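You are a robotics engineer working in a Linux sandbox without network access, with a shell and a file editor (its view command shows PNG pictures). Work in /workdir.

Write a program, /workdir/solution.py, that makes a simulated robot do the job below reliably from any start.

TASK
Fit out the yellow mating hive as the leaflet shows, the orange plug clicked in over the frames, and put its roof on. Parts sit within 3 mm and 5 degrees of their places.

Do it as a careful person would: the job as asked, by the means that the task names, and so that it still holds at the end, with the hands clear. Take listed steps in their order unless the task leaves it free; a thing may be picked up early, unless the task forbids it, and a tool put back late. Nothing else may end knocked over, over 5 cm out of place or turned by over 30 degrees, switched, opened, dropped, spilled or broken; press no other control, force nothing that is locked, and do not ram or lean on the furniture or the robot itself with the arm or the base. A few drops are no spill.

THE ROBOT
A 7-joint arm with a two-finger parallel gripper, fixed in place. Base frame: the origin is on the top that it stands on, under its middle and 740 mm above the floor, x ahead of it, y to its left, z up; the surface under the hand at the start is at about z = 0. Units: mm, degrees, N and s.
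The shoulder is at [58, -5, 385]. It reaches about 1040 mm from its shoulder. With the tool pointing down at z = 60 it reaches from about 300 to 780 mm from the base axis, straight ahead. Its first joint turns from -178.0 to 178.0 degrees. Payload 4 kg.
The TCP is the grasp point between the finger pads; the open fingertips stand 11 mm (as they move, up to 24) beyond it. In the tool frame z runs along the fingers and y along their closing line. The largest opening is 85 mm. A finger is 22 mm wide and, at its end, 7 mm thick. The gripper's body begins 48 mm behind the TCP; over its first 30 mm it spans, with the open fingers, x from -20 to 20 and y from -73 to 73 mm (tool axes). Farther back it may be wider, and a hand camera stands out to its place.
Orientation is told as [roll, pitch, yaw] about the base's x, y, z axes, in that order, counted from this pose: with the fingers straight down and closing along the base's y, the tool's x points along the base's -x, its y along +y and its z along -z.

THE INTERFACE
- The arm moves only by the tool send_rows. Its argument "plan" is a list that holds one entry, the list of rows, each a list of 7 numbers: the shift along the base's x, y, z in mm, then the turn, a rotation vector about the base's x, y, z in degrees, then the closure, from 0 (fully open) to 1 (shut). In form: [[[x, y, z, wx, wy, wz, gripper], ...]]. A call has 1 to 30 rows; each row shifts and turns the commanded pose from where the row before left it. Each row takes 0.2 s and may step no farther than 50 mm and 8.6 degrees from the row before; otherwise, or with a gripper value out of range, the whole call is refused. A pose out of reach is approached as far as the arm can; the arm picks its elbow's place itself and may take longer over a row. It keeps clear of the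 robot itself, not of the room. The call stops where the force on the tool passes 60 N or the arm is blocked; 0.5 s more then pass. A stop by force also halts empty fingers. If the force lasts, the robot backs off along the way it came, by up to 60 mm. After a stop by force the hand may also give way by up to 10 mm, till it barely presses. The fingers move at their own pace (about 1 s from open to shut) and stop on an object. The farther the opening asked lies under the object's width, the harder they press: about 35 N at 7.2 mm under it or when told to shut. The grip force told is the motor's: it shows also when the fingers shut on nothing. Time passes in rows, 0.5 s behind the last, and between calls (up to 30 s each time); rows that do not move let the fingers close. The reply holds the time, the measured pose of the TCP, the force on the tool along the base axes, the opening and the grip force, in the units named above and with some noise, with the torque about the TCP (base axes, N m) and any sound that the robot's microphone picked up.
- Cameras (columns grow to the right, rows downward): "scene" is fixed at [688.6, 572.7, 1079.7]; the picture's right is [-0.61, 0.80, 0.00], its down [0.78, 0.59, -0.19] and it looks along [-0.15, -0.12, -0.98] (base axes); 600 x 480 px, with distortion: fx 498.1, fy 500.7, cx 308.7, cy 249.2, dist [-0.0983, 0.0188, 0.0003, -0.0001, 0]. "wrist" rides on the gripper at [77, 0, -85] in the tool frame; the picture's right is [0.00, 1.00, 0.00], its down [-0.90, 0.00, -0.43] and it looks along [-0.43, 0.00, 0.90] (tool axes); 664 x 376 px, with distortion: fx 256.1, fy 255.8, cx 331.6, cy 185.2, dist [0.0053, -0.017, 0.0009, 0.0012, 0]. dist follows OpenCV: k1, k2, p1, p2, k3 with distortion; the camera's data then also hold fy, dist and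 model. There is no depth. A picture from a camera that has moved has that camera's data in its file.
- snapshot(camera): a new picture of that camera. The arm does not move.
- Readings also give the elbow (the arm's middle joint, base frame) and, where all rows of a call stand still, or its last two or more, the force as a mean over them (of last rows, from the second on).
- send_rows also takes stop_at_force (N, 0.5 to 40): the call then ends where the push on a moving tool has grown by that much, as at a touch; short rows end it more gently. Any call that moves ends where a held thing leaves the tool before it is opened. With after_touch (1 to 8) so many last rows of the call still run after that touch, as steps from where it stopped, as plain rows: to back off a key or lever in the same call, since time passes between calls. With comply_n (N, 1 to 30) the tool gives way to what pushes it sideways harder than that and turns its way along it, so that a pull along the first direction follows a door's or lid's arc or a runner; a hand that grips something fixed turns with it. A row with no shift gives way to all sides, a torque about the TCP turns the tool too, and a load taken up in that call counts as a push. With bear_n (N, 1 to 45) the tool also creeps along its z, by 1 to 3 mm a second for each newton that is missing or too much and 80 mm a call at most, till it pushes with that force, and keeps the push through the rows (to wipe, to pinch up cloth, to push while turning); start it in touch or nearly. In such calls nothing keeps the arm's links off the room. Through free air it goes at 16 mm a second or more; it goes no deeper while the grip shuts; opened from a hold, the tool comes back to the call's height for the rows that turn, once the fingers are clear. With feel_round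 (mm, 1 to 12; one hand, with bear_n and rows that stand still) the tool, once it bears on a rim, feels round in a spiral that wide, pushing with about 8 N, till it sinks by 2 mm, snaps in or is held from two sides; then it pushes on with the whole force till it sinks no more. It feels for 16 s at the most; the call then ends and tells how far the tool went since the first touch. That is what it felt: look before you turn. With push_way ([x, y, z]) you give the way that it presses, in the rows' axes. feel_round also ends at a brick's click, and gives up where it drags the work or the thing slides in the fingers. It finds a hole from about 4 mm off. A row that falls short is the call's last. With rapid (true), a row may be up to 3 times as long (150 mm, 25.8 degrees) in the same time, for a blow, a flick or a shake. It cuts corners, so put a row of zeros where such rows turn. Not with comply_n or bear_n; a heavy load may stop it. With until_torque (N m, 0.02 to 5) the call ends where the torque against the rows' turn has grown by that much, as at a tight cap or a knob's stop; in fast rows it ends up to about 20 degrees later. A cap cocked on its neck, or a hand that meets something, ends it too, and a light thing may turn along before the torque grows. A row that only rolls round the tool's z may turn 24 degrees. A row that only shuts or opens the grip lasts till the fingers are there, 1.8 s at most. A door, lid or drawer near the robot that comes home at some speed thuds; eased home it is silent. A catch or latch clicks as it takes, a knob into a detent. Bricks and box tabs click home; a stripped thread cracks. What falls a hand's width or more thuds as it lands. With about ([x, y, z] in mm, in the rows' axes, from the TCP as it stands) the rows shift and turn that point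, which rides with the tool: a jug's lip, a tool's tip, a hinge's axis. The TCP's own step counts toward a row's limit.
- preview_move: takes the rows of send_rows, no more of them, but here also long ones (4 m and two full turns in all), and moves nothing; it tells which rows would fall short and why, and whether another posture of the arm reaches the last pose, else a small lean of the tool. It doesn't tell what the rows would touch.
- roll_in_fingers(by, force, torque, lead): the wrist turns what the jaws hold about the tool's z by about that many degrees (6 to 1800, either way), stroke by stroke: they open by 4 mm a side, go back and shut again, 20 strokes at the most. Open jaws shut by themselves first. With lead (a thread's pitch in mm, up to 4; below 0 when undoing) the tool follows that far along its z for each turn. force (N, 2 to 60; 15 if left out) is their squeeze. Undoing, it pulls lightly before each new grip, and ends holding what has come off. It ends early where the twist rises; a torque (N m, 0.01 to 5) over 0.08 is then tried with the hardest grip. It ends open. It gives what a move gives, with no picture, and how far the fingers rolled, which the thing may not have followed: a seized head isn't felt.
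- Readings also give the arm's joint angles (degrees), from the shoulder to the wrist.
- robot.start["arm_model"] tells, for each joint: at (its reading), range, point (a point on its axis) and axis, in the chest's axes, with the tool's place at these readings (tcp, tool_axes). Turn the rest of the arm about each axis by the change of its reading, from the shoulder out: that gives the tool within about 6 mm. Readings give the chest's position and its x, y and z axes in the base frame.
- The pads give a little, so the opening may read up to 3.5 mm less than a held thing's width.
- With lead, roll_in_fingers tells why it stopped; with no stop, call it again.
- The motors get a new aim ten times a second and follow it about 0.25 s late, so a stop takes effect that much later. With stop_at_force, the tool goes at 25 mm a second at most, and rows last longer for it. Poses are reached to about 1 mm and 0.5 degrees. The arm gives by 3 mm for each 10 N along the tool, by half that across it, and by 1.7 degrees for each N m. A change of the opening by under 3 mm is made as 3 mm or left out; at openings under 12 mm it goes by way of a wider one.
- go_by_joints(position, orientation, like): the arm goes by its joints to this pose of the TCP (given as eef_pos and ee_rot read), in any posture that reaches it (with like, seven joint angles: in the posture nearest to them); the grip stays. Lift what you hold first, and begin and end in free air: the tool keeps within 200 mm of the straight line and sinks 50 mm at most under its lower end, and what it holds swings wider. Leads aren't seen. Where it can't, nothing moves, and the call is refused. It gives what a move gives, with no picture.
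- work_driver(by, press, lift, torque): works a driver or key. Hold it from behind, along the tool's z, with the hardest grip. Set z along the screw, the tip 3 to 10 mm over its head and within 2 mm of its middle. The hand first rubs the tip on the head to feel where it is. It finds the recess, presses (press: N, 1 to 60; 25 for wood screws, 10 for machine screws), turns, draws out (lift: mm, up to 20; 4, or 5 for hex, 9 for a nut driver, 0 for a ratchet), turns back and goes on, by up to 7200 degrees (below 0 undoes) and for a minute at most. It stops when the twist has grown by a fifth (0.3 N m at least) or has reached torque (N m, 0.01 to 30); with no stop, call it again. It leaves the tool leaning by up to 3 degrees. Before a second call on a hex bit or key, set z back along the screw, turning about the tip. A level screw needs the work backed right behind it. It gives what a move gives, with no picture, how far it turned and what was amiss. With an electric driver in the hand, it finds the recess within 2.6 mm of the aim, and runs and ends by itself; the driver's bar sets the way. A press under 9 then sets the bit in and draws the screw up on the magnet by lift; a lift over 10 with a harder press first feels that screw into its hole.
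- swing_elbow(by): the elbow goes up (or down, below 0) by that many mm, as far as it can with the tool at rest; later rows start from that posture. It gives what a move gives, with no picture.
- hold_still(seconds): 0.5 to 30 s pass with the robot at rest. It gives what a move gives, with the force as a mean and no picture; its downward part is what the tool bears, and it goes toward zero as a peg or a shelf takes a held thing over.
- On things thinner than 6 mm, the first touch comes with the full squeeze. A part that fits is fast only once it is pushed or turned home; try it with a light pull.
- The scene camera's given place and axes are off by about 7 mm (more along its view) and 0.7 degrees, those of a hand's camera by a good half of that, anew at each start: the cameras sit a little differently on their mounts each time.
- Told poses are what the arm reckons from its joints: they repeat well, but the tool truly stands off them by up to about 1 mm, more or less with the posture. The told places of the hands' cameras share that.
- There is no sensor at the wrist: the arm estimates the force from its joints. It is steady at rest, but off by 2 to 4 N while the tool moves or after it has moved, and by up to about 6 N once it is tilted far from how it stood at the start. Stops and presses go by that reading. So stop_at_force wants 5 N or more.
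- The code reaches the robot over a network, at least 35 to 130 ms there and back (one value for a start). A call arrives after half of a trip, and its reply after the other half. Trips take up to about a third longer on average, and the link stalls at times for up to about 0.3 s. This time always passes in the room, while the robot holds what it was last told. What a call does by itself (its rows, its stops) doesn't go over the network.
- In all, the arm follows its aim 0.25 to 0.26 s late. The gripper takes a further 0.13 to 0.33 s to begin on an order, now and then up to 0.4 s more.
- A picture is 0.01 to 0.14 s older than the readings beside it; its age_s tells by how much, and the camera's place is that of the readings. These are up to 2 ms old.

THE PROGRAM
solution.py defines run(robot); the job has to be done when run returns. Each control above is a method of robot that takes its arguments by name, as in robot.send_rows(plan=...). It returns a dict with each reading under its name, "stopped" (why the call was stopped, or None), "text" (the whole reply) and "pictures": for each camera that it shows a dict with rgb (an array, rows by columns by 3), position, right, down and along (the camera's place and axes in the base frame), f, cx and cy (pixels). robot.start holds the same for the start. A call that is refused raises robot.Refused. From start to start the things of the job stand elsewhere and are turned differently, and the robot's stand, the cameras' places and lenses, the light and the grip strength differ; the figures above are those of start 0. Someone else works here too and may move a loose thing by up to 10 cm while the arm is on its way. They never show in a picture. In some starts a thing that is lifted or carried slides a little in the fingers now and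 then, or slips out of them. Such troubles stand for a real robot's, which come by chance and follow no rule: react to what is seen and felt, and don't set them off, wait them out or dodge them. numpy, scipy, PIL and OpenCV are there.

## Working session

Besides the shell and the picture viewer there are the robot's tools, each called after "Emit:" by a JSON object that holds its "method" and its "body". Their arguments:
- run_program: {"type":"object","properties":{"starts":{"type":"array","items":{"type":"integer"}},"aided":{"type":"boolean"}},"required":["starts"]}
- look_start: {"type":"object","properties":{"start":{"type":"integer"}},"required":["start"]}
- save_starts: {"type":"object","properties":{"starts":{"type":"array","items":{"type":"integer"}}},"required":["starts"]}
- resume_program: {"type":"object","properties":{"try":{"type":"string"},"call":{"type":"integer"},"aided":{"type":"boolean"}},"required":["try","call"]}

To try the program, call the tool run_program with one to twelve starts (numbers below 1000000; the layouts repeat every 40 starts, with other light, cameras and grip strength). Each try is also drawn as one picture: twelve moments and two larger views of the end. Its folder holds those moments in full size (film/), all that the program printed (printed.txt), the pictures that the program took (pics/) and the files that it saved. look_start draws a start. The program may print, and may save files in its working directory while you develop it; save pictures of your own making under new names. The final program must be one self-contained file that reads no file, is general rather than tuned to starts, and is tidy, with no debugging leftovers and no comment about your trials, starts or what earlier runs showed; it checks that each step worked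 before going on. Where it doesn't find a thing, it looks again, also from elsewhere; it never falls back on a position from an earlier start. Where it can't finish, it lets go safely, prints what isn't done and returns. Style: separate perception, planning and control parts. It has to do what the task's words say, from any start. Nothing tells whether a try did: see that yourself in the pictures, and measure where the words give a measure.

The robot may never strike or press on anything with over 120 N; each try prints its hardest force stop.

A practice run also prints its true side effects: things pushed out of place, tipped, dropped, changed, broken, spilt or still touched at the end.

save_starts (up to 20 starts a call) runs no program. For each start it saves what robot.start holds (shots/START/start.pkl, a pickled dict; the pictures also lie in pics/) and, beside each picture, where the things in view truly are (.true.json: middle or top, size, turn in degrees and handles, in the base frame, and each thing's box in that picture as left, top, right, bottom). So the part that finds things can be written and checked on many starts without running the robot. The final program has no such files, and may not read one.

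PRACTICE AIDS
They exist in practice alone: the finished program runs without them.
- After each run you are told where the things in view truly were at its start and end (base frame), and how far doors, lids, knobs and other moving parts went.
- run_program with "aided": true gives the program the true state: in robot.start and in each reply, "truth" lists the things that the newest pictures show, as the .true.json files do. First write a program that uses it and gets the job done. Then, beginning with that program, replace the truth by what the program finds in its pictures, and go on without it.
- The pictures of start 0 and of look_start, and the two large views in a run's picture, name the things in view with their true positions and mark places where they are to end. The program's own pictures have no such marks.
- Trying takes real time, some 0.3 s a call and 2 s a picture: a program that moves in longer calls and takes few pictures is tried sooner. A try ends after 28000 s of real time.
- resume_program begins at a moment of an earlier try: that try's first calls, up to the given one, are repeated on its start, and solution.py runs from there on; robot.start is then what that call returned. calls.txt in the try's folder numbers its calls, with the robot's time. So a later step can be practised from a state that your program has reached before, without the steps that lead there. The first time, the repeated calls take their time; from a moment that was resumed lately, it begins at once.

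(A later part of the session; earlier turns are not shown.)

```bash
cd /workdir/dev; cat p5_planning.py
```

```text
# =============================================================================
# Planning: the arm's kinematics, clearances, routes and grips
# =============================================================================

class Kinematics:
    """The arm as a chain of turning joints, stored for the upright posture in which all joints read zero."""

    def __init__(self, model, chest):
        self.low, self.high = np.array(model["range"], float).T
        self.points, self.axes = np.array(model["point"]) + chest, unit(np.array(model["axis"], float))
        self.tool = shift(*(np.array(model["tcp"]) + chest))
        self.tool[:3, :3] = Rotation.from_matrix(np.transpose(model["tool_axes"])).as_matrix()
        self.tool, self.points, self.axes = (a[0] for a in self.forward(-np.array([model["at"]])))
        self.shoulder = np.r_[self.points[0, :2], self.points[1, 2]]
        self.upper, self.fore, self.hand = np.diff([self.shoulder[2], self.points[3, 2], self.points[5, 2], self.tool[2, 3]])
        self.reach = self.upper + self.fore - 7

    def forward(self, postures):
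        """Tool poses, and the points and axes of the joints, for an array of postures."""
        angle = np.radians(postures)[:, :, None, None]
        frame, points, axes = np.tile(np.eye(4), (len(postures), 1, 1)), [], []
        for i, (point, axis) in enumerate(zip(self.points, self.axes)):
            points.append(frame[:, :3, :3] @ point + frame[:, :3, 3])
            axes.append(frame[:, :3, :3] @ axis)
            cross = np.cross(np.eye(3), axis)
            frame[:, :3, :3] = frame[:, :3, :3] @ (np.eye(3) + np.sin(angle[:, i]) * cross + (1 - np.cos(angle[:, i])) * cross @ cross)
            frame[:, :3, 3] = points[-1] - frame[:, :3, :3] @ point
        return frame @ self.tool, np.stack(points, 1), np.stack(axes, 1)

    def approach(self, postures, pose, rounds):
        """The postures after least joint motion towards a tool pose, and whether they got there."""
        for _ in range(rounds):
            tool, points, axes = self.forward(postures)
            jacobian = np.concatenate([np.cross(axes, tool[:, None, :3, 3] - points) / 300, axes], 2)
            twist = np.cross(tool[:, :3, :3], pose[:3, :3], axisa=1, axisb=0).sum(1) / 2
            error = np.hstack([(pose[:3, 3] - tool[:, :3, 3]) / 300, twist])[..., None]
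            step = jacobian @ np.linalg.solve(jacobian.transpose(0, 2, 1) @ jacobian + 1e-4 * np.eye(6), error)
            postures = postures + np.degrees(step[..., 0])
        return postures, np.linalg.norm(error, axis=(1, 2)) < 0.01

    def wrist(self, pose):
        return pose[..., :3, 3] - self.hand * pose[..., :3, 2] - self.shoulder

    def slack(self, pose):
        """How far the wrist is inside the shell in which it works well."""
        wrist = self.wrist(pose)
        span = np.linalg.norm(wrist, axis=-1)
        return np.min([self.reach - span, span - 260, np.linalg.norm(wrist[..., :2], axis=-1) - 150], 0)

    def postures(self, pose):
        """Postures with the elbow more or less up that reach a tool pose."""
        if self.slack(pose) < 0:
            return np.zeros((0, 7))
        wrist = self.wrist(pose)
        span, way = np.linalg.norm(wrist), unit(wrist)
        up, swing = unit(UP - way[2] * way), np.radians(np.arange(-60, 61, 15))[:, None]
        cosine = (self.upper ** 2 + span ** 2 - self.fore ** 2) / (2 * self.upper * span)
        upper = cosine * way + np.sqrt(1 - cosine ** 2) * (np.cos(swing) * up + np.sin(swing) * np.cross(way, up))
        fore = (wrist - self.upper * upper) / self.fore
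        hinge = unit(np.cross(upper, fore))
        upper_axes, fore_axes = (np.stack([np.cross(hinge, link), hinge, link], 2) for link in (upper, fore))
        with warnings.catch_warnings():
            warnings.simplefilter("ignore")
            first = Rotation.from_matrix(upper_axes).as_euler("ZYZ", degrees=True) * (1, 1, -1)
            bend = fore_axes.transpose(0, 2, 1) @ pose[:3, :3] @ self.tool[:3, :3].T
            last = Rotation.from_matrix(bend).as_euler("ZYZ", degrees=True) * (-1, 1, -1)
        elbow = np.degrees(np.arccos(np.sum(upper * fore, 1)))[:, None]
        postures = np.vstack([np.hstack([first, elbow, c]) for c in (last, last * (1, -1, 1) + (180, 0, 180))])
        postures, reached = self.approach(postures, pose, 4)
        postures = (postures + 180) % 360 - 180
        return postures[reached & (self.margin(postures) > 0)]

    def margin(self, postures):
        """Degrees to spare before a joint comes too near its limit."""
        return np.minimum(postures - self.low, self.high - postures).min(-1) - 5

    def follow(self, postures, poses):
        """How postures change along a path of tool poses, as (paths, sound); the arm moves its joints least."""
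        paths, sound = [postures], np.ones(len(postures), bool)
        for pose in poses:
            postures, reached = self.approach(postures, pose, 3)
            allowed = np.minimum(self.margin(paths[0]) - 0.5, 0)
            sound &= reached & (self.margin(postures) > allowed) & (np.abs(postures - paths[-1]).max(1) < 25)
            paths.append(postures)
            if not sound.any():
                break
        return np.stack(paths, 1), sound

    def strain(self, paths):
        """A cost for paths of postures that come near limits or swing the elbow far aside."""
        return (np.maximum(25 - self.margin(paths), 0) ** 2 / 150 + (paths[..., 2] / 60) ** 2).max(-1)

    def links(self, postures):
        """Points along the middle of the arm, from the upper arm to the hand."""
        tool, points, _ = self.forward(postures)
        knots = [(points[:, 1] + points[:, 3]) / 2, points[:, 3], points[:, 5], tool[:, :3, 3] - 190 * tool[:, :3, 2]]
        return np.vstack([a + (b - a) * part for a, b in zip(knots, knots[1:]) for part in np.linspace(0, 1, 7)])

    def bodies(self, posture):
        """The links as rods."""
        tool, points, _ = (a[0] for a in self.forward(np.array([posture])))
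        knots, result = [points[1], points[3], points[5], tool[:3, 3] - 150 * tool[:3, 2]], []
        for a, b in zip(knots, knots[1:]):
            way = unit(b - a)
            pose = shift(*a) @ turn(*unit(np.cross(UP, way)) * np.degrees(np.arccos(way[2])))
            result.append((Shape(rods=[(0, 0, 52, -45, np.linalg.norm(b - a) + 20, ROBOT)]), pose))
        return result


def hand_clearance(tool, opening, bodies, enough=8.0):
    """The clearance of the hand; the palm, which is known less well, needs 4 mm more than the fingers."""
    fingers = clearance(carry(tool, finger_shape(round(opening)).skin(4)), bodies, enough)
    if fingers < 0:
        return fingers
    return min(fingers, clearance(carry(tool, palm_shape(round(opening)).skin(12)), bodies, enough + 4) - 4)


class Router:
    """Finds ways for the hand, and for what it holds, among the things."""

    def __init__(self, kinematics, bodies, opening, load=None):
        self.arm, self.bodies = kinematics, bodies
        parts = [finger_shape(round(opening)).skin(12), palm_shape(round(opening)).skin(25)]
        self.points = np.vstack(parts + ([] if load is None else [carry(load[1], load[0].skin(15))]))

    def free(self, poses, enough=25.0):
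        return min(clearance(carry(pose, self.points), self.bodies, enough) for pose in poses)

    def arm_free(self, path):
        return clearance(self.arm.links(path), [body for body in self.bodies if body[0] is not STAND], 70.0) > 62

    def aloft(self, pose, level):
        """The pose raised till hand and load are above a level, and drawn back within easy reach."""
        lift = max(level - carry(pose, self.points)[:, 2].min(), 0)
        wrist = self.arm.wrist(raised(pose, lift))
        radius = np.hypot(*wrist[:2])
        limit = np.sqrt(max(min(self.arm.reach, np.linalg.norm(self.arm.wrist(pose)) + 25) ** 2 - wrist[2] ** 2, 9e4))
        return shift(*(wrist[:2] * (min(radius, limit) / radius - 1)), lift) @ pose

    def sweep(self, a, b, extra_turn):
        """Poses from a to b with the wrist circling the shoulder, and the hand turning about the vertical."""
        x, y, z, w = Rotation.from_matrix(b[:3, :3] @ a[:3, :3].T).as_quat()
        spin = (np.degrees(2 * np.arctan2(z, w)) + 180) % 360 - 180
        spin -= 360 * np.sign(spin) * extra_turn
        lean = rotvec(turn(z=-spin) @ b @ inverse(a))
        start, end = (np.array([np.hypot(*self.arm.wrist(pose)[:2]), heading(self.arm.wrist(pose)), pose[2, 3]]) for pose in (a, b))
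        way = end - start
        angle = np.hypot(spin, np.linalg.norm(lean))
        count = int(max((np.hypot(way[0], way[2]) + 10 * abs(way[1]) + 3 * np.linalg.norm(lean)) / 42, angle / 7.5)) + 1
        poses = [a]
        for part in np.arange(1, count + 1) / count:
            radius, bearing, height = start + way * part
            pose = turn(z=spin * part) @ turn(*lean * part) @ a
            pose[:3, 3] = self.arm.shoulder + carry(turn(z=bearing), (radius, 0, 0)) + self.arm.hand * pose[:3, 2]
            pose[2, 3] = height
            poses.append(pose)
        return through(poses, 47.0)

    def ways(self, start, end):
        """Free ways between two poses, the shortest first; each is a list of legs."""
        ends = [self.free([start]), self.free([end])]
        for level, extra_turn in itertools.product((0, 137, 175, 230, 310), (0, 1)):
            a, b = self.aloft(start, level), self.aloft(end, level)
            legs = [line(start, a), self.sweep(a, b, extra_turn), line(b, end)]
            if self.free(legs[1]) > (20 if apart(a, b)[0] > 100 else min(20, min(ends) - 2)) \
                    and all(self.free(leg) > min(15, room - 2) for leg, room in zip(legs[::2], ends)):
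                yield legs

    def route(self, postures, start, end, onward=()):
        """The best (strain, legs, first posture) by which one of the postures gets to `end` and on from there."""
        options = []
        for legs in itertools.islice(self.ways(start, end), 6):
            poses = sum(legs, []) + through([end, *onward])
            paths, sound = self.arm.follow(postures, poses)
            for path in sorted(paths[sound], key=self.arm.strain)[:3]:
                if self.arm_free(path):
                    options.append((self.arm.strain(path) + len(poses) / 40, legs, path[0]))
                    break
            if options and options[-1][0] < 2.5:
                break
        return min(options, key=lambda option: option[0], default=None)

    def hub(self, pose):
        """A pose high over the bench, near the given one, at which the arm may change its posture."""
        pose = self.aloft(pose, 340)
        wrist = self.arm.wrist(pose)
        radius = np.hypot(*wrist[:2])
        return shift(*(wrist[:2] * (np.clip(radius, 330, 520) / radius - 1))) @ pose


class Grip:
    """A way to hold a thing: the tool's pose in the thing's frame, before and after the fingers close."""

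    PAD = np.stack(np.meshgrid(np.arange(-10, 11, 2.0), [0.0], -np.arange(1, 36, 2.0)), -1).reshape(-1, 3)

    def __init__(self, shape, tip, width, twist):
        self.width, self.twist, self.tool = width, twist, tip @ shift(z=-fingertip(width))
        touching = np.ones(len(self.PAD), bool)
        for side in (-1, 1):
            inner, outer = (carry(tip, self.PAD + (0, side * (width / 2 + offset), 0)) for offset in (-0.5, 1.0))
            touching &= (shape.distance(inner) < 0) & (shape.distance(outer) > 0)
        self.pinch = carry(tip, self.PAD[touching].mean(0) if touching.any() else np.zeros(3))
        self.cost = 7 / np.sqrt(touching.sum()) + abs(twist) / 8 if touching.sum() > 3 else np.inf
        self.before = turned_about(self.tool, self.pinch, z=twist)
        self.lever = shape.centre - self.pinch

    def poorness(self, *poses):
        """A cost for small pads and for the torque of the thing's weight about the closing line in these poses."""
        return self.cost + max(abs(np.cross(self.lever, pose[2, :3]) @ self.tool[:3, 1]) for pose in poses) / 15


@functools.lru_cache(None)
def grips_of(shape, handles):
    """All grips in which the hand touches the shape with its pads alone."""
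    grips, aside = [], shift(z=1000)
    for handle in handles:
        frame = shift(*handle.point) @ {"x": turn(z=90), "y": turn(), "z": turn(x=90)}[handle.closing] @ TOOL_DOWN
        for slide, tilt, side, bite in itertools.product(handle.slides, handle.tilts, (0, 180), (12, 8, 5, 2, -1, -4)):
            tip = frame @ shift(x=slide) @ turn(y=tilt) @ turn(z=side) @ shift(z=bite)
            grip = Grip(shape, tip, handle.width, 0)
            if grip.cost < 4 and hand_clearance(aside @ grip.tool, grip.width + 4, [(shape, aside)], 2.0) > 1.2:
                grips += [Grip(shape, tip, handle.width, twist) if twist else grip for twist in handle.twists]
    return grips


HOVER = 70.0
SLANTS = [carry(turn(z=yaw), (1, 0, 1)) for yaw in range(0, 360, 45)]

# A held thing is brought to `entry` mm over its place, and measured again `low` mm over it.
# `local` is the pose in the frame of the thing that takes it, if that is not the table.
Place = collections.namedtuple("Place", "pose entry low cost local", defaults=[30.0, 8.0, 0.0, None])
# The hand comes and goes with this opening along `way`, a vector that rises by 1.
Room = collections.namedtuple("Room", "cost opening way")
Plan = collections.namedtuple("Plan", "cost grip start place taking leaving onward")


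class Planner:
    """Chooses how to take a thing so that it can be brought to one of several places."""

    def __init__(self, kinematics, kit):
        self.arm, self.kit = kinematics, kit
        self.failures = []  # tool poses that have given trouble

    @staticmethod
    def lifts(thing, start, bodies):
        """The ways, as (cost, way), along which a thing can be lifted from where it is."""
        skin, own = carry(start, thing.shape.skin(6)), start[:3, 2] / max(start[2, 2], 0.1)
        ways = [(0.0, own)] * int(0.9 < start[2, 2] < 0.999) + [(0.0, UP)] + [(1.5, way) for way in SLANTS]
        enough = min(clearance(skin + UP, bodies, 1.0), 1.0) - 1.5
        free = [(cost, way) for cost, way in ways
                if all(clearance(skin + height * way, bodies, 1.0) > enough for height in (6, 15, 30, 50, HOVER))]
        return free or ways[:1]

    def room(self, tool, width, margins, bodies, own, ways=((0.0, UP),)):
        """The best room for the hand to come to a tool pose round the body `own`, or to leave it."""
        best, shut = Room(np.inf, None, UP), hand_clearance(tool, width, bodies)
        for margin in margins if shut >= 0.8 else ():
            opening = min(width + 2 * margin, 85)
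            least = min(shut, hand_clearance(tool, opening, bodies))
            for cost, way in ways if least >= 0.8 else ():
                stroke = (raised(tool, height, way) for height in (0, 12, 30, 50, HOVER))
                if all(hand_clearance(pose, opening, bodies + [own], 1.0) >= 0.8 for pose in stroke):
                    cost += 2 / least + 1.5 / margin + 3 * sum(within(tool, other, 30, 17) for other in self.failures)
                    best = Room(cost, opening, way) if cost < best.cost else best
                    break
            if least > 5 and best.opening:
                break
        return best

    def taking(self, thing, start, grip, bodies, ways):
        """The room for picking a thing up; a twisted grip also needs room for the thing to turn."""
        for share in (0.5, 1.0) if grip.twist else ():
            turned = start @ turned_about(np.eye(4), grip.pinch, z=share * grip.twist)
            if clearance(carry(turned, thing.shape.skin(15)) + 4 * UP, bodies, 4.0) < 3:
                return Room(np.inf, None, UP)
        margins = (30, 20) if grip.twist else (9, 6, 4, 2.5)
        return self.room(start @ grip.before, grip.width, margins, bodies, (thing.shape, start), ways)

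    def leaving(self, thing, place, grip, bodies):
        return self.room(place.pose @ grip.tool, grip.width, (6, 4, 2.5), bodies, (thing.shape, place.pose))

    def ease(self, tools, height):
        """A cost for how near the limits of reach a vertical stroke above each tool pose lies."""
        slack = np.minimum(self.arm.slack(tools), self.arm.slack(raised(tools, height)))
        cost = 6 / (np.abs(slack) + 6) + 0.8 * (1 + tools[..., 2, 2])
        return np.where((slack < 0) | (tools[..., 2, 2] > -0.3), np.inf, cost)

    def stroke(self, tool, top, router):
        """The postures in which the arm can go down to a tool pose, and up again."""
        paths, sound = self.arm.follow(self.arm.postures(top), through([top, tool, top]))
        return np.array([path[0] for path in paths[sound] if router.arm_free(path)]).reshape(-1, 7)

    def carrying(self, thing, grip, pick, way, place, bodies):
        """A cost for the arm's postures from the pick to the place, and the way if it needs no change of posture."""
        router = Router(self.arm, bodies, grip.width, (thing.shape, inverse(grip.tool)))
        put, hover = place.pose @ grip.tool, raised(pick, HOVER, way)
        postures = self.stroke(pick, hover, router)
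        if not len(postures) or not len(self.stroke(put, raised(put, place.entry), router)):
            return np.inf, []
        route = router.route(postures, hover, raised(put, place.entry), [put])
        return (2.5, []) if route is None else (min(route[0] / 4, 2.0), sum(route[1], []) + [put])

    def plan(self, thing, start, places, grips):
        """The best plan to bring a thing from a pose to one of the places with one of the grips, or None."""
        bodies = self.kit.obstacles(thing)
        costs = np.array([self.ease(place.pose @ np.array([grip.tool for grip in grips]), place.entry) + place.cost
                          for place in places])
        costs += self.ease(start @ np.array([grip.before for grip in grips]), HOVER)
        costs += [grip.poorness(start, places[0].pose) for grip in grips]
        ways, rooms, plans = self.lifts(thing, start, bodies), {}, []
        for index, number in zip(*np.unravel_index(np.argsort(costs, axis=None), costs.shape)):
            cost, grip, place = costs[index, number], grips[number], places[index]
            best = min((plan.cost for plan in plans), default=np.inf)
            if cost + 1.0 >= best or len(plans) > 12:
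                break
            taking = rooms[number] = rooms.get(number) or self.taking(thing, start, grip, bodies, ways)
            if cost + taking.cost < best:
                leaving = self.leaving(thing, place, grip, bodies)
                cost += taking.cost + leaving.cost
                if cost < best:
                    strain, onward = self.carrying(thing, grip, start @ grip.before, taking.way, place, bodies)
                    if strain < np.inf:
                        plans.append(Plan(cost + strain, grip, start, place, taking, leaving, onward))
        return min(plans, key=lambda plan: plan.cost, default=None)

    @staticmethod
    def spread(grips, pose, rate):
        """For each turn of the hand the best grip that `rate` finds usable, with its cost."""
        found = {}
        for grip in sorted(grips, key=lambda grip: grip.poorness(pose)):
            kind = tuple(np.round(grip.before[:3, :3], 2).flat)
            if kind not in found:
                cost = grip.cost + rate(grip)
                found.update({kind: (grip, cost)} if cost < np.inf else {})
        return [grip for grip, _ in found.values()], np.array([cost for _, cost in found.values()])

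    def takers(self, thing, start, grips):
        """A spread of the grips with which a thing can be picked up, and their costs."""
        bodies = self.kit.obstacles(thing)
        ways = self.lifts(thing, start, bodies)

        def rate(grip):
            cost = self.ease(start @ grip.before, HOVER)
            return cost + self.taking(thing, start, grip, bodies, ways).cost if cost < np.inf else cost
        return self.spread(grips, start, rate)

    def givers(self, thing, places, grips):
        """A spread of the grips with which a thing can be put in one of the places, and their costs."""
        bodies = self.kit.obstacles(thing)

        def rate(grip):
            eases = [self.ease(place.pose @ grip.tool, place.entry) + place.cost for place in places]
            costs = (eases[i] + self.leaving(thing, places[i], grip, bodies).cost
                     for i in np.argsort(eases)[:5] if eases[i] < np.inf)
            return next((cost for cost in costs if cost < np.inf), np.inf)
        return self.spread([grip for grip in grips if not grip.twist], places[0].pose, rate)

    def stage(self, thing, start, places, grips):
        """A plan that lays a thing down on the table where one of the grips can take it to a place, or None."""
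        givers = self.givers(thing, places, grips)
        takers = self.takers(thing, start, grips_of(thing.shape, thing.handles))
        if not givers[0] or not takers[0]:
            return None
        centre, steps = thing.shape.centre, np.arange(-1000, 1001, 40)
        sites = carry(start, centre)[:2] + np.array(list(itertools.product(steps, steps)))
        bodies, skin, plans, tried = self.kit.obstacles(thing), thing.shape.skin(20), [], []
        margin = 0.5 * thing.shape.radius
        sites = [site for site in sites if self.kit.on_bench(site, margin + 10)
                 and clearance(np.array([[*site, 5], [*site, 50]]), bodies, margin, table=False) >= margin]
        turns = [turn(z=yaw) @ shift(*-carry(rest, centre)[:2]) @ rest @ twin
                 for rest in thing.rests for twin in thing.twins for yaw in range(0, 360, 20)]
        poses = (np.array([shift(*site) for site in sites]).reshape(-1, 1, 4, 4) @ np.array(turns)).reshape(-1, 4, 4)
        costs = np.linalg.norm((poses - start)[:, :3] @ np.r_[centre, 1], axis=1) / 500
        costs += np.linalg.norm(rotvec(poses @ inverse(start)), axis=1) / 300
        for spread, cost in (takers, givers):
            eases = np.array([self.ease(poses @ grip.tool, HOVER) for grip in spread])
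            costs += np.sort(eases + cost[:, None], axis=0)[:3].mean(0)
        for pose in poses[np.argsort(costs)[:np.isfinite(costs).sum()]]:
            if clearance(carry(pose, skin), bodies, 25.0, table=False) < 20 \
                    or any(within(pose, other, 50, 30) for other in tried):
                continue
            tried.append(pose)
            second = self.plan(thing, pose, places, givers[0])
            first = second and self.plan(thing, start, [Place(pose)], takers[0])
            if first:
                plans.append(first._replace(cost=first.cost + second.cost))
            if len(plans) >= 5 or len(tried) > 150:
                break
        return min(plans, key=lambda plan: plan.cost, default=None)

    def choose(self, fitting):
        """A plan that takes a part to its seat, or else to the table, or None."""
        thing = fitting.thing
        places = [place._replace(pose=fitting.base.pose @ place.pose, local=place.pose) for place in fitting.places]
        grips = [grip for grip in grips_of(thing.shape, thing.handles)
                 if fitting.sight((grip.tool @ WRIST_MOUNT)[:3, 3])]
        return self.plan(thing, thing.pose, places, grips) or self.stage(thing, thing.pose, places, grips)

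    def drag(self, thing, goal):
        """A plan that slides a thing over the table to a pose, or None."""
        bodies, skin, plans = self.kit.obstacles(thing), thing.shape.skin(12), []
        gaps = [clearance(carry(pose, skin), bodies, 10.0, table=False) for pose in between(thing.pose, goal, 4)]
        if min(gaps) < 6 or not self.kit.on_bench(goal[:2, 3], 60):
            return None
        for grip in grips_of(thing.shape, thing.handles):
            pick, put = thing.pose @ grip.tool, goal @ grip.tool
            cost = self.ease(pick, HOVER) + self.ease(put, HOVER) + grip.cost + np.linalg.norm(grip.lever) / 100
            if cost < min((plan.cost for plan in plans), default=np.inf) and hand_clearance(put, 20, bodies) > 5:
                others = [body for body in self.kit.obstacles() if body[0] is not thing.shape]
                room = self.room(pick, grip.width, (5,), others, (thing.shape, thing.pose))
                plans.append(Plan(cost + room.cost, grip, thing.pose, Place(goal), room, room, [put]))
        return min((plan for plan in plans if plan.cost < np.inf), key=lambda plan: plan.cost, default=None)

    def shunt(self, fitting, home):
        """A plan that slides the hive to a pose near `home` in which a part can be fitted, or None."""
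        hive, start, goals, options = self.kit.hive, self.kit.hive.pose, [], []
        seat = inverse(start) @ fitting.base.pose @ fitting.seat
        for distance, bearing, yaw in itertools.product((20, 38), range(0, 360, 45), (0, -12, 12, -23, 23)):
            goal = shift(*carry(turn(z=bearing), (distance, 0, 0))) @ turned_about(home, carry(home, HIVE.centre), z=yaw)
            far = np.linalg.norm(((goal @ seat)[:3, 3] - self.arm.shoulder)[:2])
            goals.append((apart(goal, start) @ np.array([0.01, 0.02]) + max(far - 600, 0) / 25, goal))
        for cost, goal in sorted(goals, key=lambda option: option[0]):
            drag = self.drag(hive, goal)
            hive.pose = goal
            plan = drag and self.choose(fitting)
            hive.pose = start
            if plan:
                options.append(drag._replace(cost=cost + plan.cost))
            if len(options) >= 5:
                break
        return min(options, key=lambda plan: plan.cost, default=None)

    def vantages(self, target, distance, pose, earlier=()):
        """Tool poses from which the wrist camera sees a point anew; those near the given pose come first."""
        bodies, options, gaze = self.kit.obstacles(self.kit.hand), [], unit(np.array([-0.25, 0, 1]))
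        for yaw, tilt in itertools.product(range(0, 360, 20), (-15, 0, 15, 30, 45, 60)):
            tool = turn(z=yaw) @ turn(y=tilt) @ TOOL_DOWN
            sight = tool[:3, :3] @ gaze
            tool[:3, 3] = target - distance * sight - tool[:3, :3] @ WRIST_MOUNT[:3, 3]
            if self.arm.slack(tool) > 5:
                beam = target - np.linspace(0.3, 1, 20)[:, None] * distance * sight
                cost = apart(tool, pose)[1] / 150 + 3 * (1 + sight[2]) + 20 / self.arm.slack(tool)
                cost += sum(2 * (apart(tool, other)[1] < 55) + 2 * (other[:3, :3] @ gaze @ sight > 0.92)
                            for other in earlier)
                options.append((cost + 2 * (clearance(beam, bodies, 25.0) < 20), tool))
        options.sort(key=lambda option: option[0])
        return [tool for _, tool in options if hand_clearance(tool, 85, bodies, 30.0) >= 25]

    def pokes(self, point, pose):
        """Tool poses in which the shut fingertips bear on a point from above; the easiest come first."""
        bodies, options = self.kit.obstacles(self.kit.hand), []
        for yaw, tilt in itertools.product(range(0, 360, 20), range(-40, 41, 10)):
            edge = shift(-11 * np.sign(tilt), 0, -fingertip(0))
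            tool = shift(*point) @ turn(z=yaw) @ TOOL_DOWN @ turn(y=-tilt) @ edge
            cost = self.ease(tool, 40) + abs(tilt) / 20 + apart(tool, pose)[1] / 200
            if cost < np.inf and hand_clearance(raised(tool, 5), 0, bodies) > 3:
                options.append((cost, tool))
        return [tool for _, tool in sorted(options, key=lambda option: option[0])]
```

```bash
cd /workdir/dev; cat p6_control.py; cat mk.py hook.py e5.py t23.py lg.sh
```

```text
# =============================================================================
# Control: moving the arm, working the fingers, taking pictures
# =============================================================================

class Trouble(Exception):
    """A step has not gone as planned."""


class Dropped(Trouble):
    """The held thing has left the fingers."""


class Hopeless(Trouble):
    """Trying again would not help."""


def ramped_strides(length, top, gain):
    """The lengths of the rows of one call, which grow and shrink by `gain`, and cover at most this length."""
    for count in range(1, 31):
        rank = np.arange(1, count + 1)
        strides = np.minimum(gain * np.minimum(rank, rank[::-1]), top)
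        if strides.sum() >= length:
            break
    return strides * min(length / strides.sum(), 1.0)


class Control:
    """The robot, commanded by poses. `aim` is the commanded pose, and `pose` the measured one."""

    def __init__(self, robot, hand):
        self.robot, self.hand, self.clicked = robot, hand, False
        self.note(robot.start)
        self.aim = self.pose
        self.arm = Kinematics(robot.start["arm_model"], np.array(robot.start["chest position"]))
        self.cameras = {"wrist": Camera([3, 3, 3, 0.4, 0.4, 0.4]), "scene": Camera([8, 8, 12, 0.7, 0.7, 0.7])}
        self.closure = float(np.clip(1 - self.opening / 85, 0, 1))

    def note(self, reading):
        self.reading, self.hand.pose = reading, pose_of_reading(reading)
        self.clicked |= bool(re.search(r"heard:.*(snap|click)", reading.get("text") or ""))

    @property
    def pose(self):
        return self.hand.pose

    @property
    def posture(self):
        return np.array(self.reading["joint angles"], float)

    @property
    def opening(self):
        return self.reading["gripper_width"]

    def send(self, steps, **options):
        rows = [[float(value) for value in step] + [self.closure] for step in steps]
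        self.note(self.robot.send_rows(plan=[rows], **options))
        stop = self.reading["stopped"] or ("out of reach" if "out of reach" in self.reading["text"] else "")
        self.aim = self.pose if stop else functools.reduce(nudged, steps, self.aim)
        if "left the tool" in stop:
            raise Dropped("it slipped out of the fingers")
        return stop

    def feel(self, poses, stride=45.0, **options):
        """Move through the poses, starting and ending gently; why the move was stopped, if it was."""
        path = [self.aim] + list(poses)
        marks = np.cumsum([0] + [max(apart(a, b) * np.array([1, 5.5])) + 1e-6 for a, b in zip(path, path[1:])])
        stretch = max(np.hypot(*self.arm.wrist(pose)[:2]) for pose in path)
        gain, done, stop = np.interp(stretch, (560, 660), (12, 4)), 0.0, ""
        while done < marks[-1] - 1e-7 and not stop:
            places = done + np.cumsum(ramped_strides(marks[-1] - done, stride, gain))
            numbers = np.interp(places, marks, np.arange(len(path))) - 1e-9
            rows = [nudged(path[int(n)], n % 1 * difference(path[int(n) + 1], path[int(n)])) for n in numbers]
            done, stop = places[-1], self.send([difference(b, a) for a, b in zip([self.aim] + rows, rows)], **options)
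        return stop

    def move(self, poses, stride=45.0):
        stop = self.feel(poses, stride)
        if not stop and apart(self.pose, poses[-1])[0] > 2:
            stop = self.send([np.zeros(6)])
        if self.reading["stopped"] or apart(self.pose, poses[-1])[0] > 12:
            raise Trouble(f"the arm did not get through ({stop})")

    def settle(self, pose):
        """Move straight to a pose, and correct what is missing."""
        self.move([pose], 20)
        for _ in range(2):
            if not within(self.pose, pose, 0.3, 0.15):
                self.aim = self.pose
                self.move([pose])

    def press(self, most):
        """Push down ever harder, giving way to the sides, till something clicks or the force is reached."""
        idle, self.clicked = np.array(self.reading["force"]), False
        for _ in range(20):
            force = self.reading["force"] - idle
            if self.clicked or force[2] > most or self.send([np.r_[0.15 * force[:2], -1.5, 0, 0, 0]] * 2):
                break

    def swing(self, pose, posture):
        """Go by the joints to a pose in free air."""
        try:
            self.note(self.robot.go_by_joints(position=pose[:3, 3].tolist(), like=posture.tolist(),
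                                              orientation=angles_of_pose(pose).tolist()))
        except self.robot.Refused as refusal:
            raise Trouble(f"the arm cannot change its posture ({refusal})")
        self.aim = self.pose

    def set_opening(self, opening):
        self.closure = float(np.clip(1 - opening / 85, 0, 1))
        self.send([np.zeros(6)])

    def look(self, name):
        self.send([np.zeros(6)])
        return self.view(name, self.robot.snapshot(camera=name)["pictures"][name])

    def view(self, name, picture):
        tool, opening = self.pose.copy(), round(min(self.opening, 85))
        if name == "wrist":
            axes = np.c_[picture["right"], picture["down"], picture["along"]]
            tool[:3, :3] = Rotation.from_matrix(axes @ WRIST_MOUNT[:3, :3].T).as_matrix()
            self.hand.pose = tool
            return View(picture, self.cameras[name], [(finger_shape(opening), tool), (knuckle_shape(opening), tool)], tool)
        robot = [(finger_shape(opening), tool), (palm_shape(opening), tool), (STAND, np.eye(4)), (POLE, np.eye(4))]
        return View(picture, self.cameras[name], robot + self.arm.bodies(self.posture))
# usage: mk.py [state=path] [only=a,b] [exp=file] [save=0]  -> development build of solution.py
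import sys,base64,glob,pickle
a=dict(x.split('=') for x in sys.argv[1:])
core=''.join(open(f).read() for f in sorted(glob.glob('/workdir/dev/p[0-9]_*.py')))
open('/workdir/dev/core.py','w').write(core)
st=base64.b64encode(open(a['state'],'rb').read()).decode() if 'state' in a else ''
if st: print('resume at call',pickle.load(open(a['state'],'rb'))['calls'])
s=core+f"\nSTATE={st!r}\nONLY={a['only'].split(',') if 'only' in a else None}\nSAVE={a.get('save','1')}\n"+open('/workdir/dev/hook.py').read()
if 'exp' in a: s+='\n'+open(a['exp']).read()
compile(s,'s','exec'); open('/workdir/solution.py','w').write(s)


# ---- development hook ----
import time as _time, pickle as _pickle, base64 as _b64, traceback as _tb
np.set_printoptions(precision=1, suppress=True, linewidth=200)
_S = dict(calls=0, w=None, truth=[], shots=0, depth=0, f=None)
def _log(*a, show=False):
    w = _S['w']; s = ' '.join([f"[{_S['calls']:3d} {w.control.reading['time'] if w else 0:4.0f}s]"] + [str(x) for x in a])
    if _S['f'] is None: _S['f'] = open('log.txt', 'w')
    print(s, file=_S['f'], flush=True)
    if show: print(s, flush=True)
class _Robot:
    def __init__(s, r): s.r, s.start, s.Refused = r, r.start, r.Refused
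    def __getattr__(s, n):
        f = getattr(s.r, n)
        def g(**k):
            _S['calls'] += 1; out = f(**k)
            if out.get('truth'): _S['truth'] = out['truth']
            if n == 'snapshot':
                w = _S['w']; _S['shots'] += 1
                if SAVE: _pickle.dump(dict(cam=k['camera'], pic=out['pictures'][k['camera']], reading={a: b for a, b in w.control.reading.items() if a not in ('pictures',)}, state=_state(w), truth=out.get('truth')), open(f"v{_S['calls']:03d}.pkl", 'wb'))
            else:
                extra = [l for l in out['text'].splitlines() if not l.startswith('stopped') and any(x in l.lower() for x in ('sound', 'heard', 'short', 'reach', 'click', 'thud', 'slid', 'left the'))]
                if out.get('stopped') or extra: _log('   !', n, {a: b for a, b in k.items() if a != 'plan'}, (out.get('stopped') or '').split(';')[0].replace('the force on the tool changed by as much as was asked','touch'), extra, 'F', out['force'], 'z', out['eef_pos'][2])
                elif n == 'go_by_joints': _log('   swing', np.array(out['joint angles']) - k['like'])
            return out
        return g
def _state(w):
    k = w.kit; allt = k.things + [k.hand]
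    return dict(things=[(t.local, None if t.carrier is None else allt.index(t.carrier), t.sure, t.last) for t in allt], bench=k.bench,
                cams={n: (c.error.copy(), list(c.greys), c.calibrated) for n, c in w.control.cameras.items()}, closure=w.control.closure,
                hints={allt.index(t): p for t, p in w.hints.items()}, held=w.held and allt.index(w.held), model=_S['model'], calls=_S['calls'],
                width=w.plan and w.plan.grip.width, home=w.home)
def _restore(w, s):
    k = w.kit; allt = k.things + [k.hand]
    for t, (l, c, su, la) in zip(k.things, s['things']): t.local, t.carrier, t.sure, t.last = l, None if c is None else allt[c], su, la
    k.bench = s['bench']; w.control.closure = s['closure']; _S['calls'] = s['calls']
    for n, (e, g, c) in s['cams'].items(): m = w.control.cameras[n]; m.error[:] = e; m.greys = g; m.calibrated = c; m.correct()
    w.home = s.get('home', w.home); w.hints = {allt[i]: p for i, p in s['hints'].items()}; w.held = None if s['held'] is None else allt[s['held']]
def _wrap(cls, name, show, quiet=False):
    f = getattr(cls, name)
    def g(self, *a, **k):
        t = _time.process_time(); pre = show(self, a, None, None); _S['depth'] += quiet
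        try: r = f(self, *a, **k)
        finally: _S['depth'] -= quiet
        m = show(self, a, r, pre or 0)
        if m and not _S['depth']: _log(f'  {name}', m, f'({_time.process_time() - t:.1f}s)' if _time.process_time() - t > 1.5 else '')
        return r
    setattr(cls, name, g)
def _rel(P, Q): return np.r_[(inverse(Q) @ P)[:3, 3], rotvec(inverse(Q) @ P)]
def _err(t):
    c = [np.array(x['centre']) - t.centre for x in _S['truth'] if x['name'].split()[-1] in t.name.split() and ('rest' in t.name) == ('rest' in x['name'])] if t.known else []
    return f' TRUE{min(c, key=np.linalg.norm)}' if c else ''
def _plan(s, a, r, pre):
    if pre is None: return
    if r is None: return a[0].name + ' None'
    T = r.start @ r.grip.tool; U = r.place.pose @ r.grip.tool
    return f"{a[0].name} cost {r.cost:.1f} w{r.grip.width} gc{r.grip.cost:.1f} tw{r.grip.twist} open {r.taking.opening}/{r.leaving.opening} way {r.taking.way} tilt {np.degrees(np.arccos(-T[2,2])):.0f}->{np.degrees(np.arccos(-U[2,2])):.0f} entry {r.place.entry} {'' if r.onward else 'SWING'}"
def _gauge(s, a, r, pre):
    if pre is None: return [a[1].pose]
    return f"{a[1].name} {r} sh {_S['fit'].share:.2f} n {_S['fit'].count} dpart {_rel(a[1].pose, pre[0])} in hive {_rel(a[1].pose, s.hive.pose) if s.hive.known else ''}" + _err(a[1])
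def _track(s, a, r, pre):
    if pre is None: _S['fit'] = NO_FIT; return [a[1].pose]
    d = a[1].offset(a[1].pose, pre[0]); t = a[1]
    if a[0].tool is not None or r is False or d[0] > 3: return f"{t.name} {'W' if a[0].tool is not None else 'S'} {r} sh {_S['fit'].share:.2f} n {_S['fit'].count} moved {d[0]:.1f} {d[1]:.1f}" + (f' local {_rel(t.pose, t.carrier.pose)}' if t.carrier else '') + _err(t)
def _refit(s, a, r, pre):
    if pre is not None: _S['fit'] = r
def _find(s, a, r, pre):
    if pre is None: return
    return f"{a[1].name} {'W' if a[0].tool is not None else 'S'} sh {r.share:.2f} n {r.count} " + ('NONE' if r.pose is None else str(carry(r.pose, a[1].shape.centre)))
def _hooks():
    _wrap(Planner, 'stage', _plan, True); _wrap(Planner, 'plan', _plan); _wrap(Planner, 'shunt', lambda s, a, r, pre: pre is not None and (r and f'{r.cost:.1f} {_rel(r.place.pose, r.start)} at {r.grip.pinch}' or 'None'), True); _wrap(Kit, 'gauge', _gauge, True); _wrap(Kit, 'track', _track, True); _wrap(Kit, 'refit', _refit); _wrap(Kit, 'find', _find)
    _wrap(Kit, 'recover', lambda s, a, r, pre: pre is not None and f"{a[1].name} {r} " + (f'{a[1].centre} {rotvec(a[1].pose)}' + _err(a[1]) if r else ''), True)
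    _wrap(Control, 'feel', lambda s, a, r, pre: pre is not None and not r and apart(s.pose, a[0][-1])[0] > 2.5 and f'off {difference(s.pose, a[0][-1])} slack {s.arm.slack(a[0][-1]):.0f}')
    _wrap(Control, 'set_opening', lambda s, a, r, pre: pre is not None and a[0] == 0 and f"width {s.opening} F {s.reading['force']}")
    _wrap(Kit, 'calibrate', lambda s, a, r, pre: pre is not None and ' '.join(str(c.error.round(2).tolist()) for c in {v.camera: 0 for v in a[0]}))
    for n in ('hunt', 'inspect', 'doubt', 'pinch', 'shunt', 'lay_down', 'insert', 'verify'):
        def wrap(n, f):
            def g(self, *a):
                x = getattr(a[0], 'thing', a[0]); _log(' >', n, getattr(x, 'name', ''), show=n in ('hunt', 'shunt')); return f(self, *a)
            return g
        setattr(Worker, n, wrap(n, getattr(Worker, n)))
    regain = Worker.regain
    def g(self, trouble):
        _log('TROUBLE', trouble, show=True); regain(self, trouble)
        _pickle.dump(_state(self), open(f"s_{_S['calls']:03d}.pkl", 'wb'))
    Worker.regain = g
_hooks()
_real_run = run
def run(robot):
    st = _pickle.loads(_b64.b64decode(STATE)) if STATE else None
    r = _Robot(robot); r.start = dict(robot.start)
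    if st: r.start['arm_model'] = st['model']
    if 'eef_pos' not in r.start: r.start.update(robot.send_rows(plan=[[[0]*6+[st['closure']]]]))
    _S.update(model=r.start['arm_model'], calls=0, w=None, f=None, shots=0, truth=[])
    init, steps = Worker.__init__, Worker.steps
    def __init__(self, rb):
        init(self, rb); _S['w'] = self
        if st: _restore(self, st)
    def wrapped(self):
        def step(name, f):
            def g():
                _pickle.dump(_state(self), open(f"s_{name.replace(' ', '')}.pkl", 'wb')); _log('==', name, f'cpu {_time.process_time():.0f}')
                return f()
            return name, g
        all_ = [step(n, f) for n, f in steps(self)]; names = [n.replace(' ', '') for n, _ in all_]
        if ONLY and ONLY[-1].endswith('+'): return all_[names.index(ONLY[0][:-1]):]
        return [s for s, n in zip(all_, names) if not ONLY or n in ONLY]
    Worker.__init__, Worker.steps = __init__, wrapped
    try:
        if 'experiment' in globals(): experiment(Worker(r))
        else: _real_run(r)
    except Exception: _log(_tb.format_exc()[-1200:], show=True)
    finally: Worker.__init__, Worker.steps = init, steps
    _pickle.dump(_state(_S['w']), open('s_end.pkl', 'wb')); _log('END', f"cpu {_time.process_time():.0f} shots {_S['shots']}", show=True)
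def experiment(w):
    c, k = w.control, w.kit
    w.survey(); rng = np.random.default_rng(int(abs(k.hive.centre[0]) // 10)); F = fittings_of(k); cases = []
    other = [F[i] for i in rng.permutation([0, 1, 7, 8])[:2]]
    for f in [F[2]] + [F[6], F[4]] + other:
        t = f.thing
        try:
            w.locate(t)
            plan = w.planner.choose(f)
            if plan is None or not w.pinch(t, plan): continue
            w.lift(t, plan); before = _S['calls']
            end = raised(f.base.pose @ f.seat if t is not k.plug else k.hive.pose @ shift(HOLE_X, 0, 113), f.places[0].entry)
            end = raised(plan.place.pose, plan.place.entry) @ plan.grip.tool if plan.place.local is not None and t is not k.plug else shift(*(end[:3, 3] - t.pose[:3, 3])) @ c.pose
            legs = next(w.router().ways(c.pose, end), None)
            if legs is None: raise Trouble('no way')
            path = through([c.pose] + sum(legs, []), 30); n = max(int(len(path) * rng.uniform(.3, 1.05)), 4); path = (path + path[-1:] * 4)[:n]
            if n > 5: c.move(path[:n - 4])
            rows = [list(map(float, difference(b, a))) + [g] for a, b, g in zip([c.aim] + path[-4:], path[-4:], (1., 1., 0., 0.))]
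            c.closure = 0.; c.note(c.robot.send_rows(plan=[rows])); c.aim = c.pose; c.set_opening(85)
        except Trouble as e:
            _log('trouble', e, show=True)
            if w.held is None: continue
            c.set_opening(85)
        w.held = None; w.doubt(t); c.feel([w.router().aloft(c.pose, 200)]); calls = []; views = []
        c.look('scene'); calls.append(_S['calls'])
        for _ in range(4):
            try: views.append(w.visit(np.r_[carry(t.last, t.shape.centre)[:2], 60], 290, views)); calls.append(_S['calls'])
            except Trouble as e: _log('trouble', e, show=True)
        c.look('scene'); calls.append(_S['calls'])
        cases.append((k.things.index(t), calls, t.last)); t.last = None
        _pickle.dump(cases, open('cases.pkl', 'wb')); _log(t.name, calls, show=True)
from rv import *
import PIL.Image
def startview(run):
    d=rundir(run); j=json.load(open(d+'/pics/000_scene.json')); j['rgb']=np.array(PIL.Image.open(d+'/pics/000_scene.png').convert('RGB'))
    v=View(j,Camera([8,8,12,.7,.7,.7]),[]); v.rgb=j['rgb']; return v
if __name__=='__main__':
    v,th=shot(17); k=Kit(); 
    import core; s0=core.search
    def s(*a,**kw):
        r=s0(*a,**kw); print([(round(float(x),2),carry(p,HIVE.centre)[:2].round().tolist(),round(heading(p[:2,0]))) for x,p in r[:6]]); return r
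    core.search=s
    f=k.find(v,k.hive); print(f.share,f.count,heading(f.pose[:2,0]))
    g=k.refit([v],k.hive,FLAT,f.pose@turn(z=180)); print(g.share,g.count,heading(g.pose[:2,0]))
#!/bin/bash
# lg.sh run from to : condensed log between two call numbers
f=$(ls -d /workdir/runs/$(printf %03d ${1%.*})_start${1#*.})/log.txt
awk -v a=$2 -v b=$3 '{s=substr($0,2,4)+0} s>=a && s<=b' $f | grep -v -E "track.*True sh 0\.[7-9].*moved [0-2]\.[0-9] [0-1]\.[0-9]" | sed -E 's/ +/ /g; s/\[ /[/g; s/\.0? / /g' | cut -c1-${4:-170}
```

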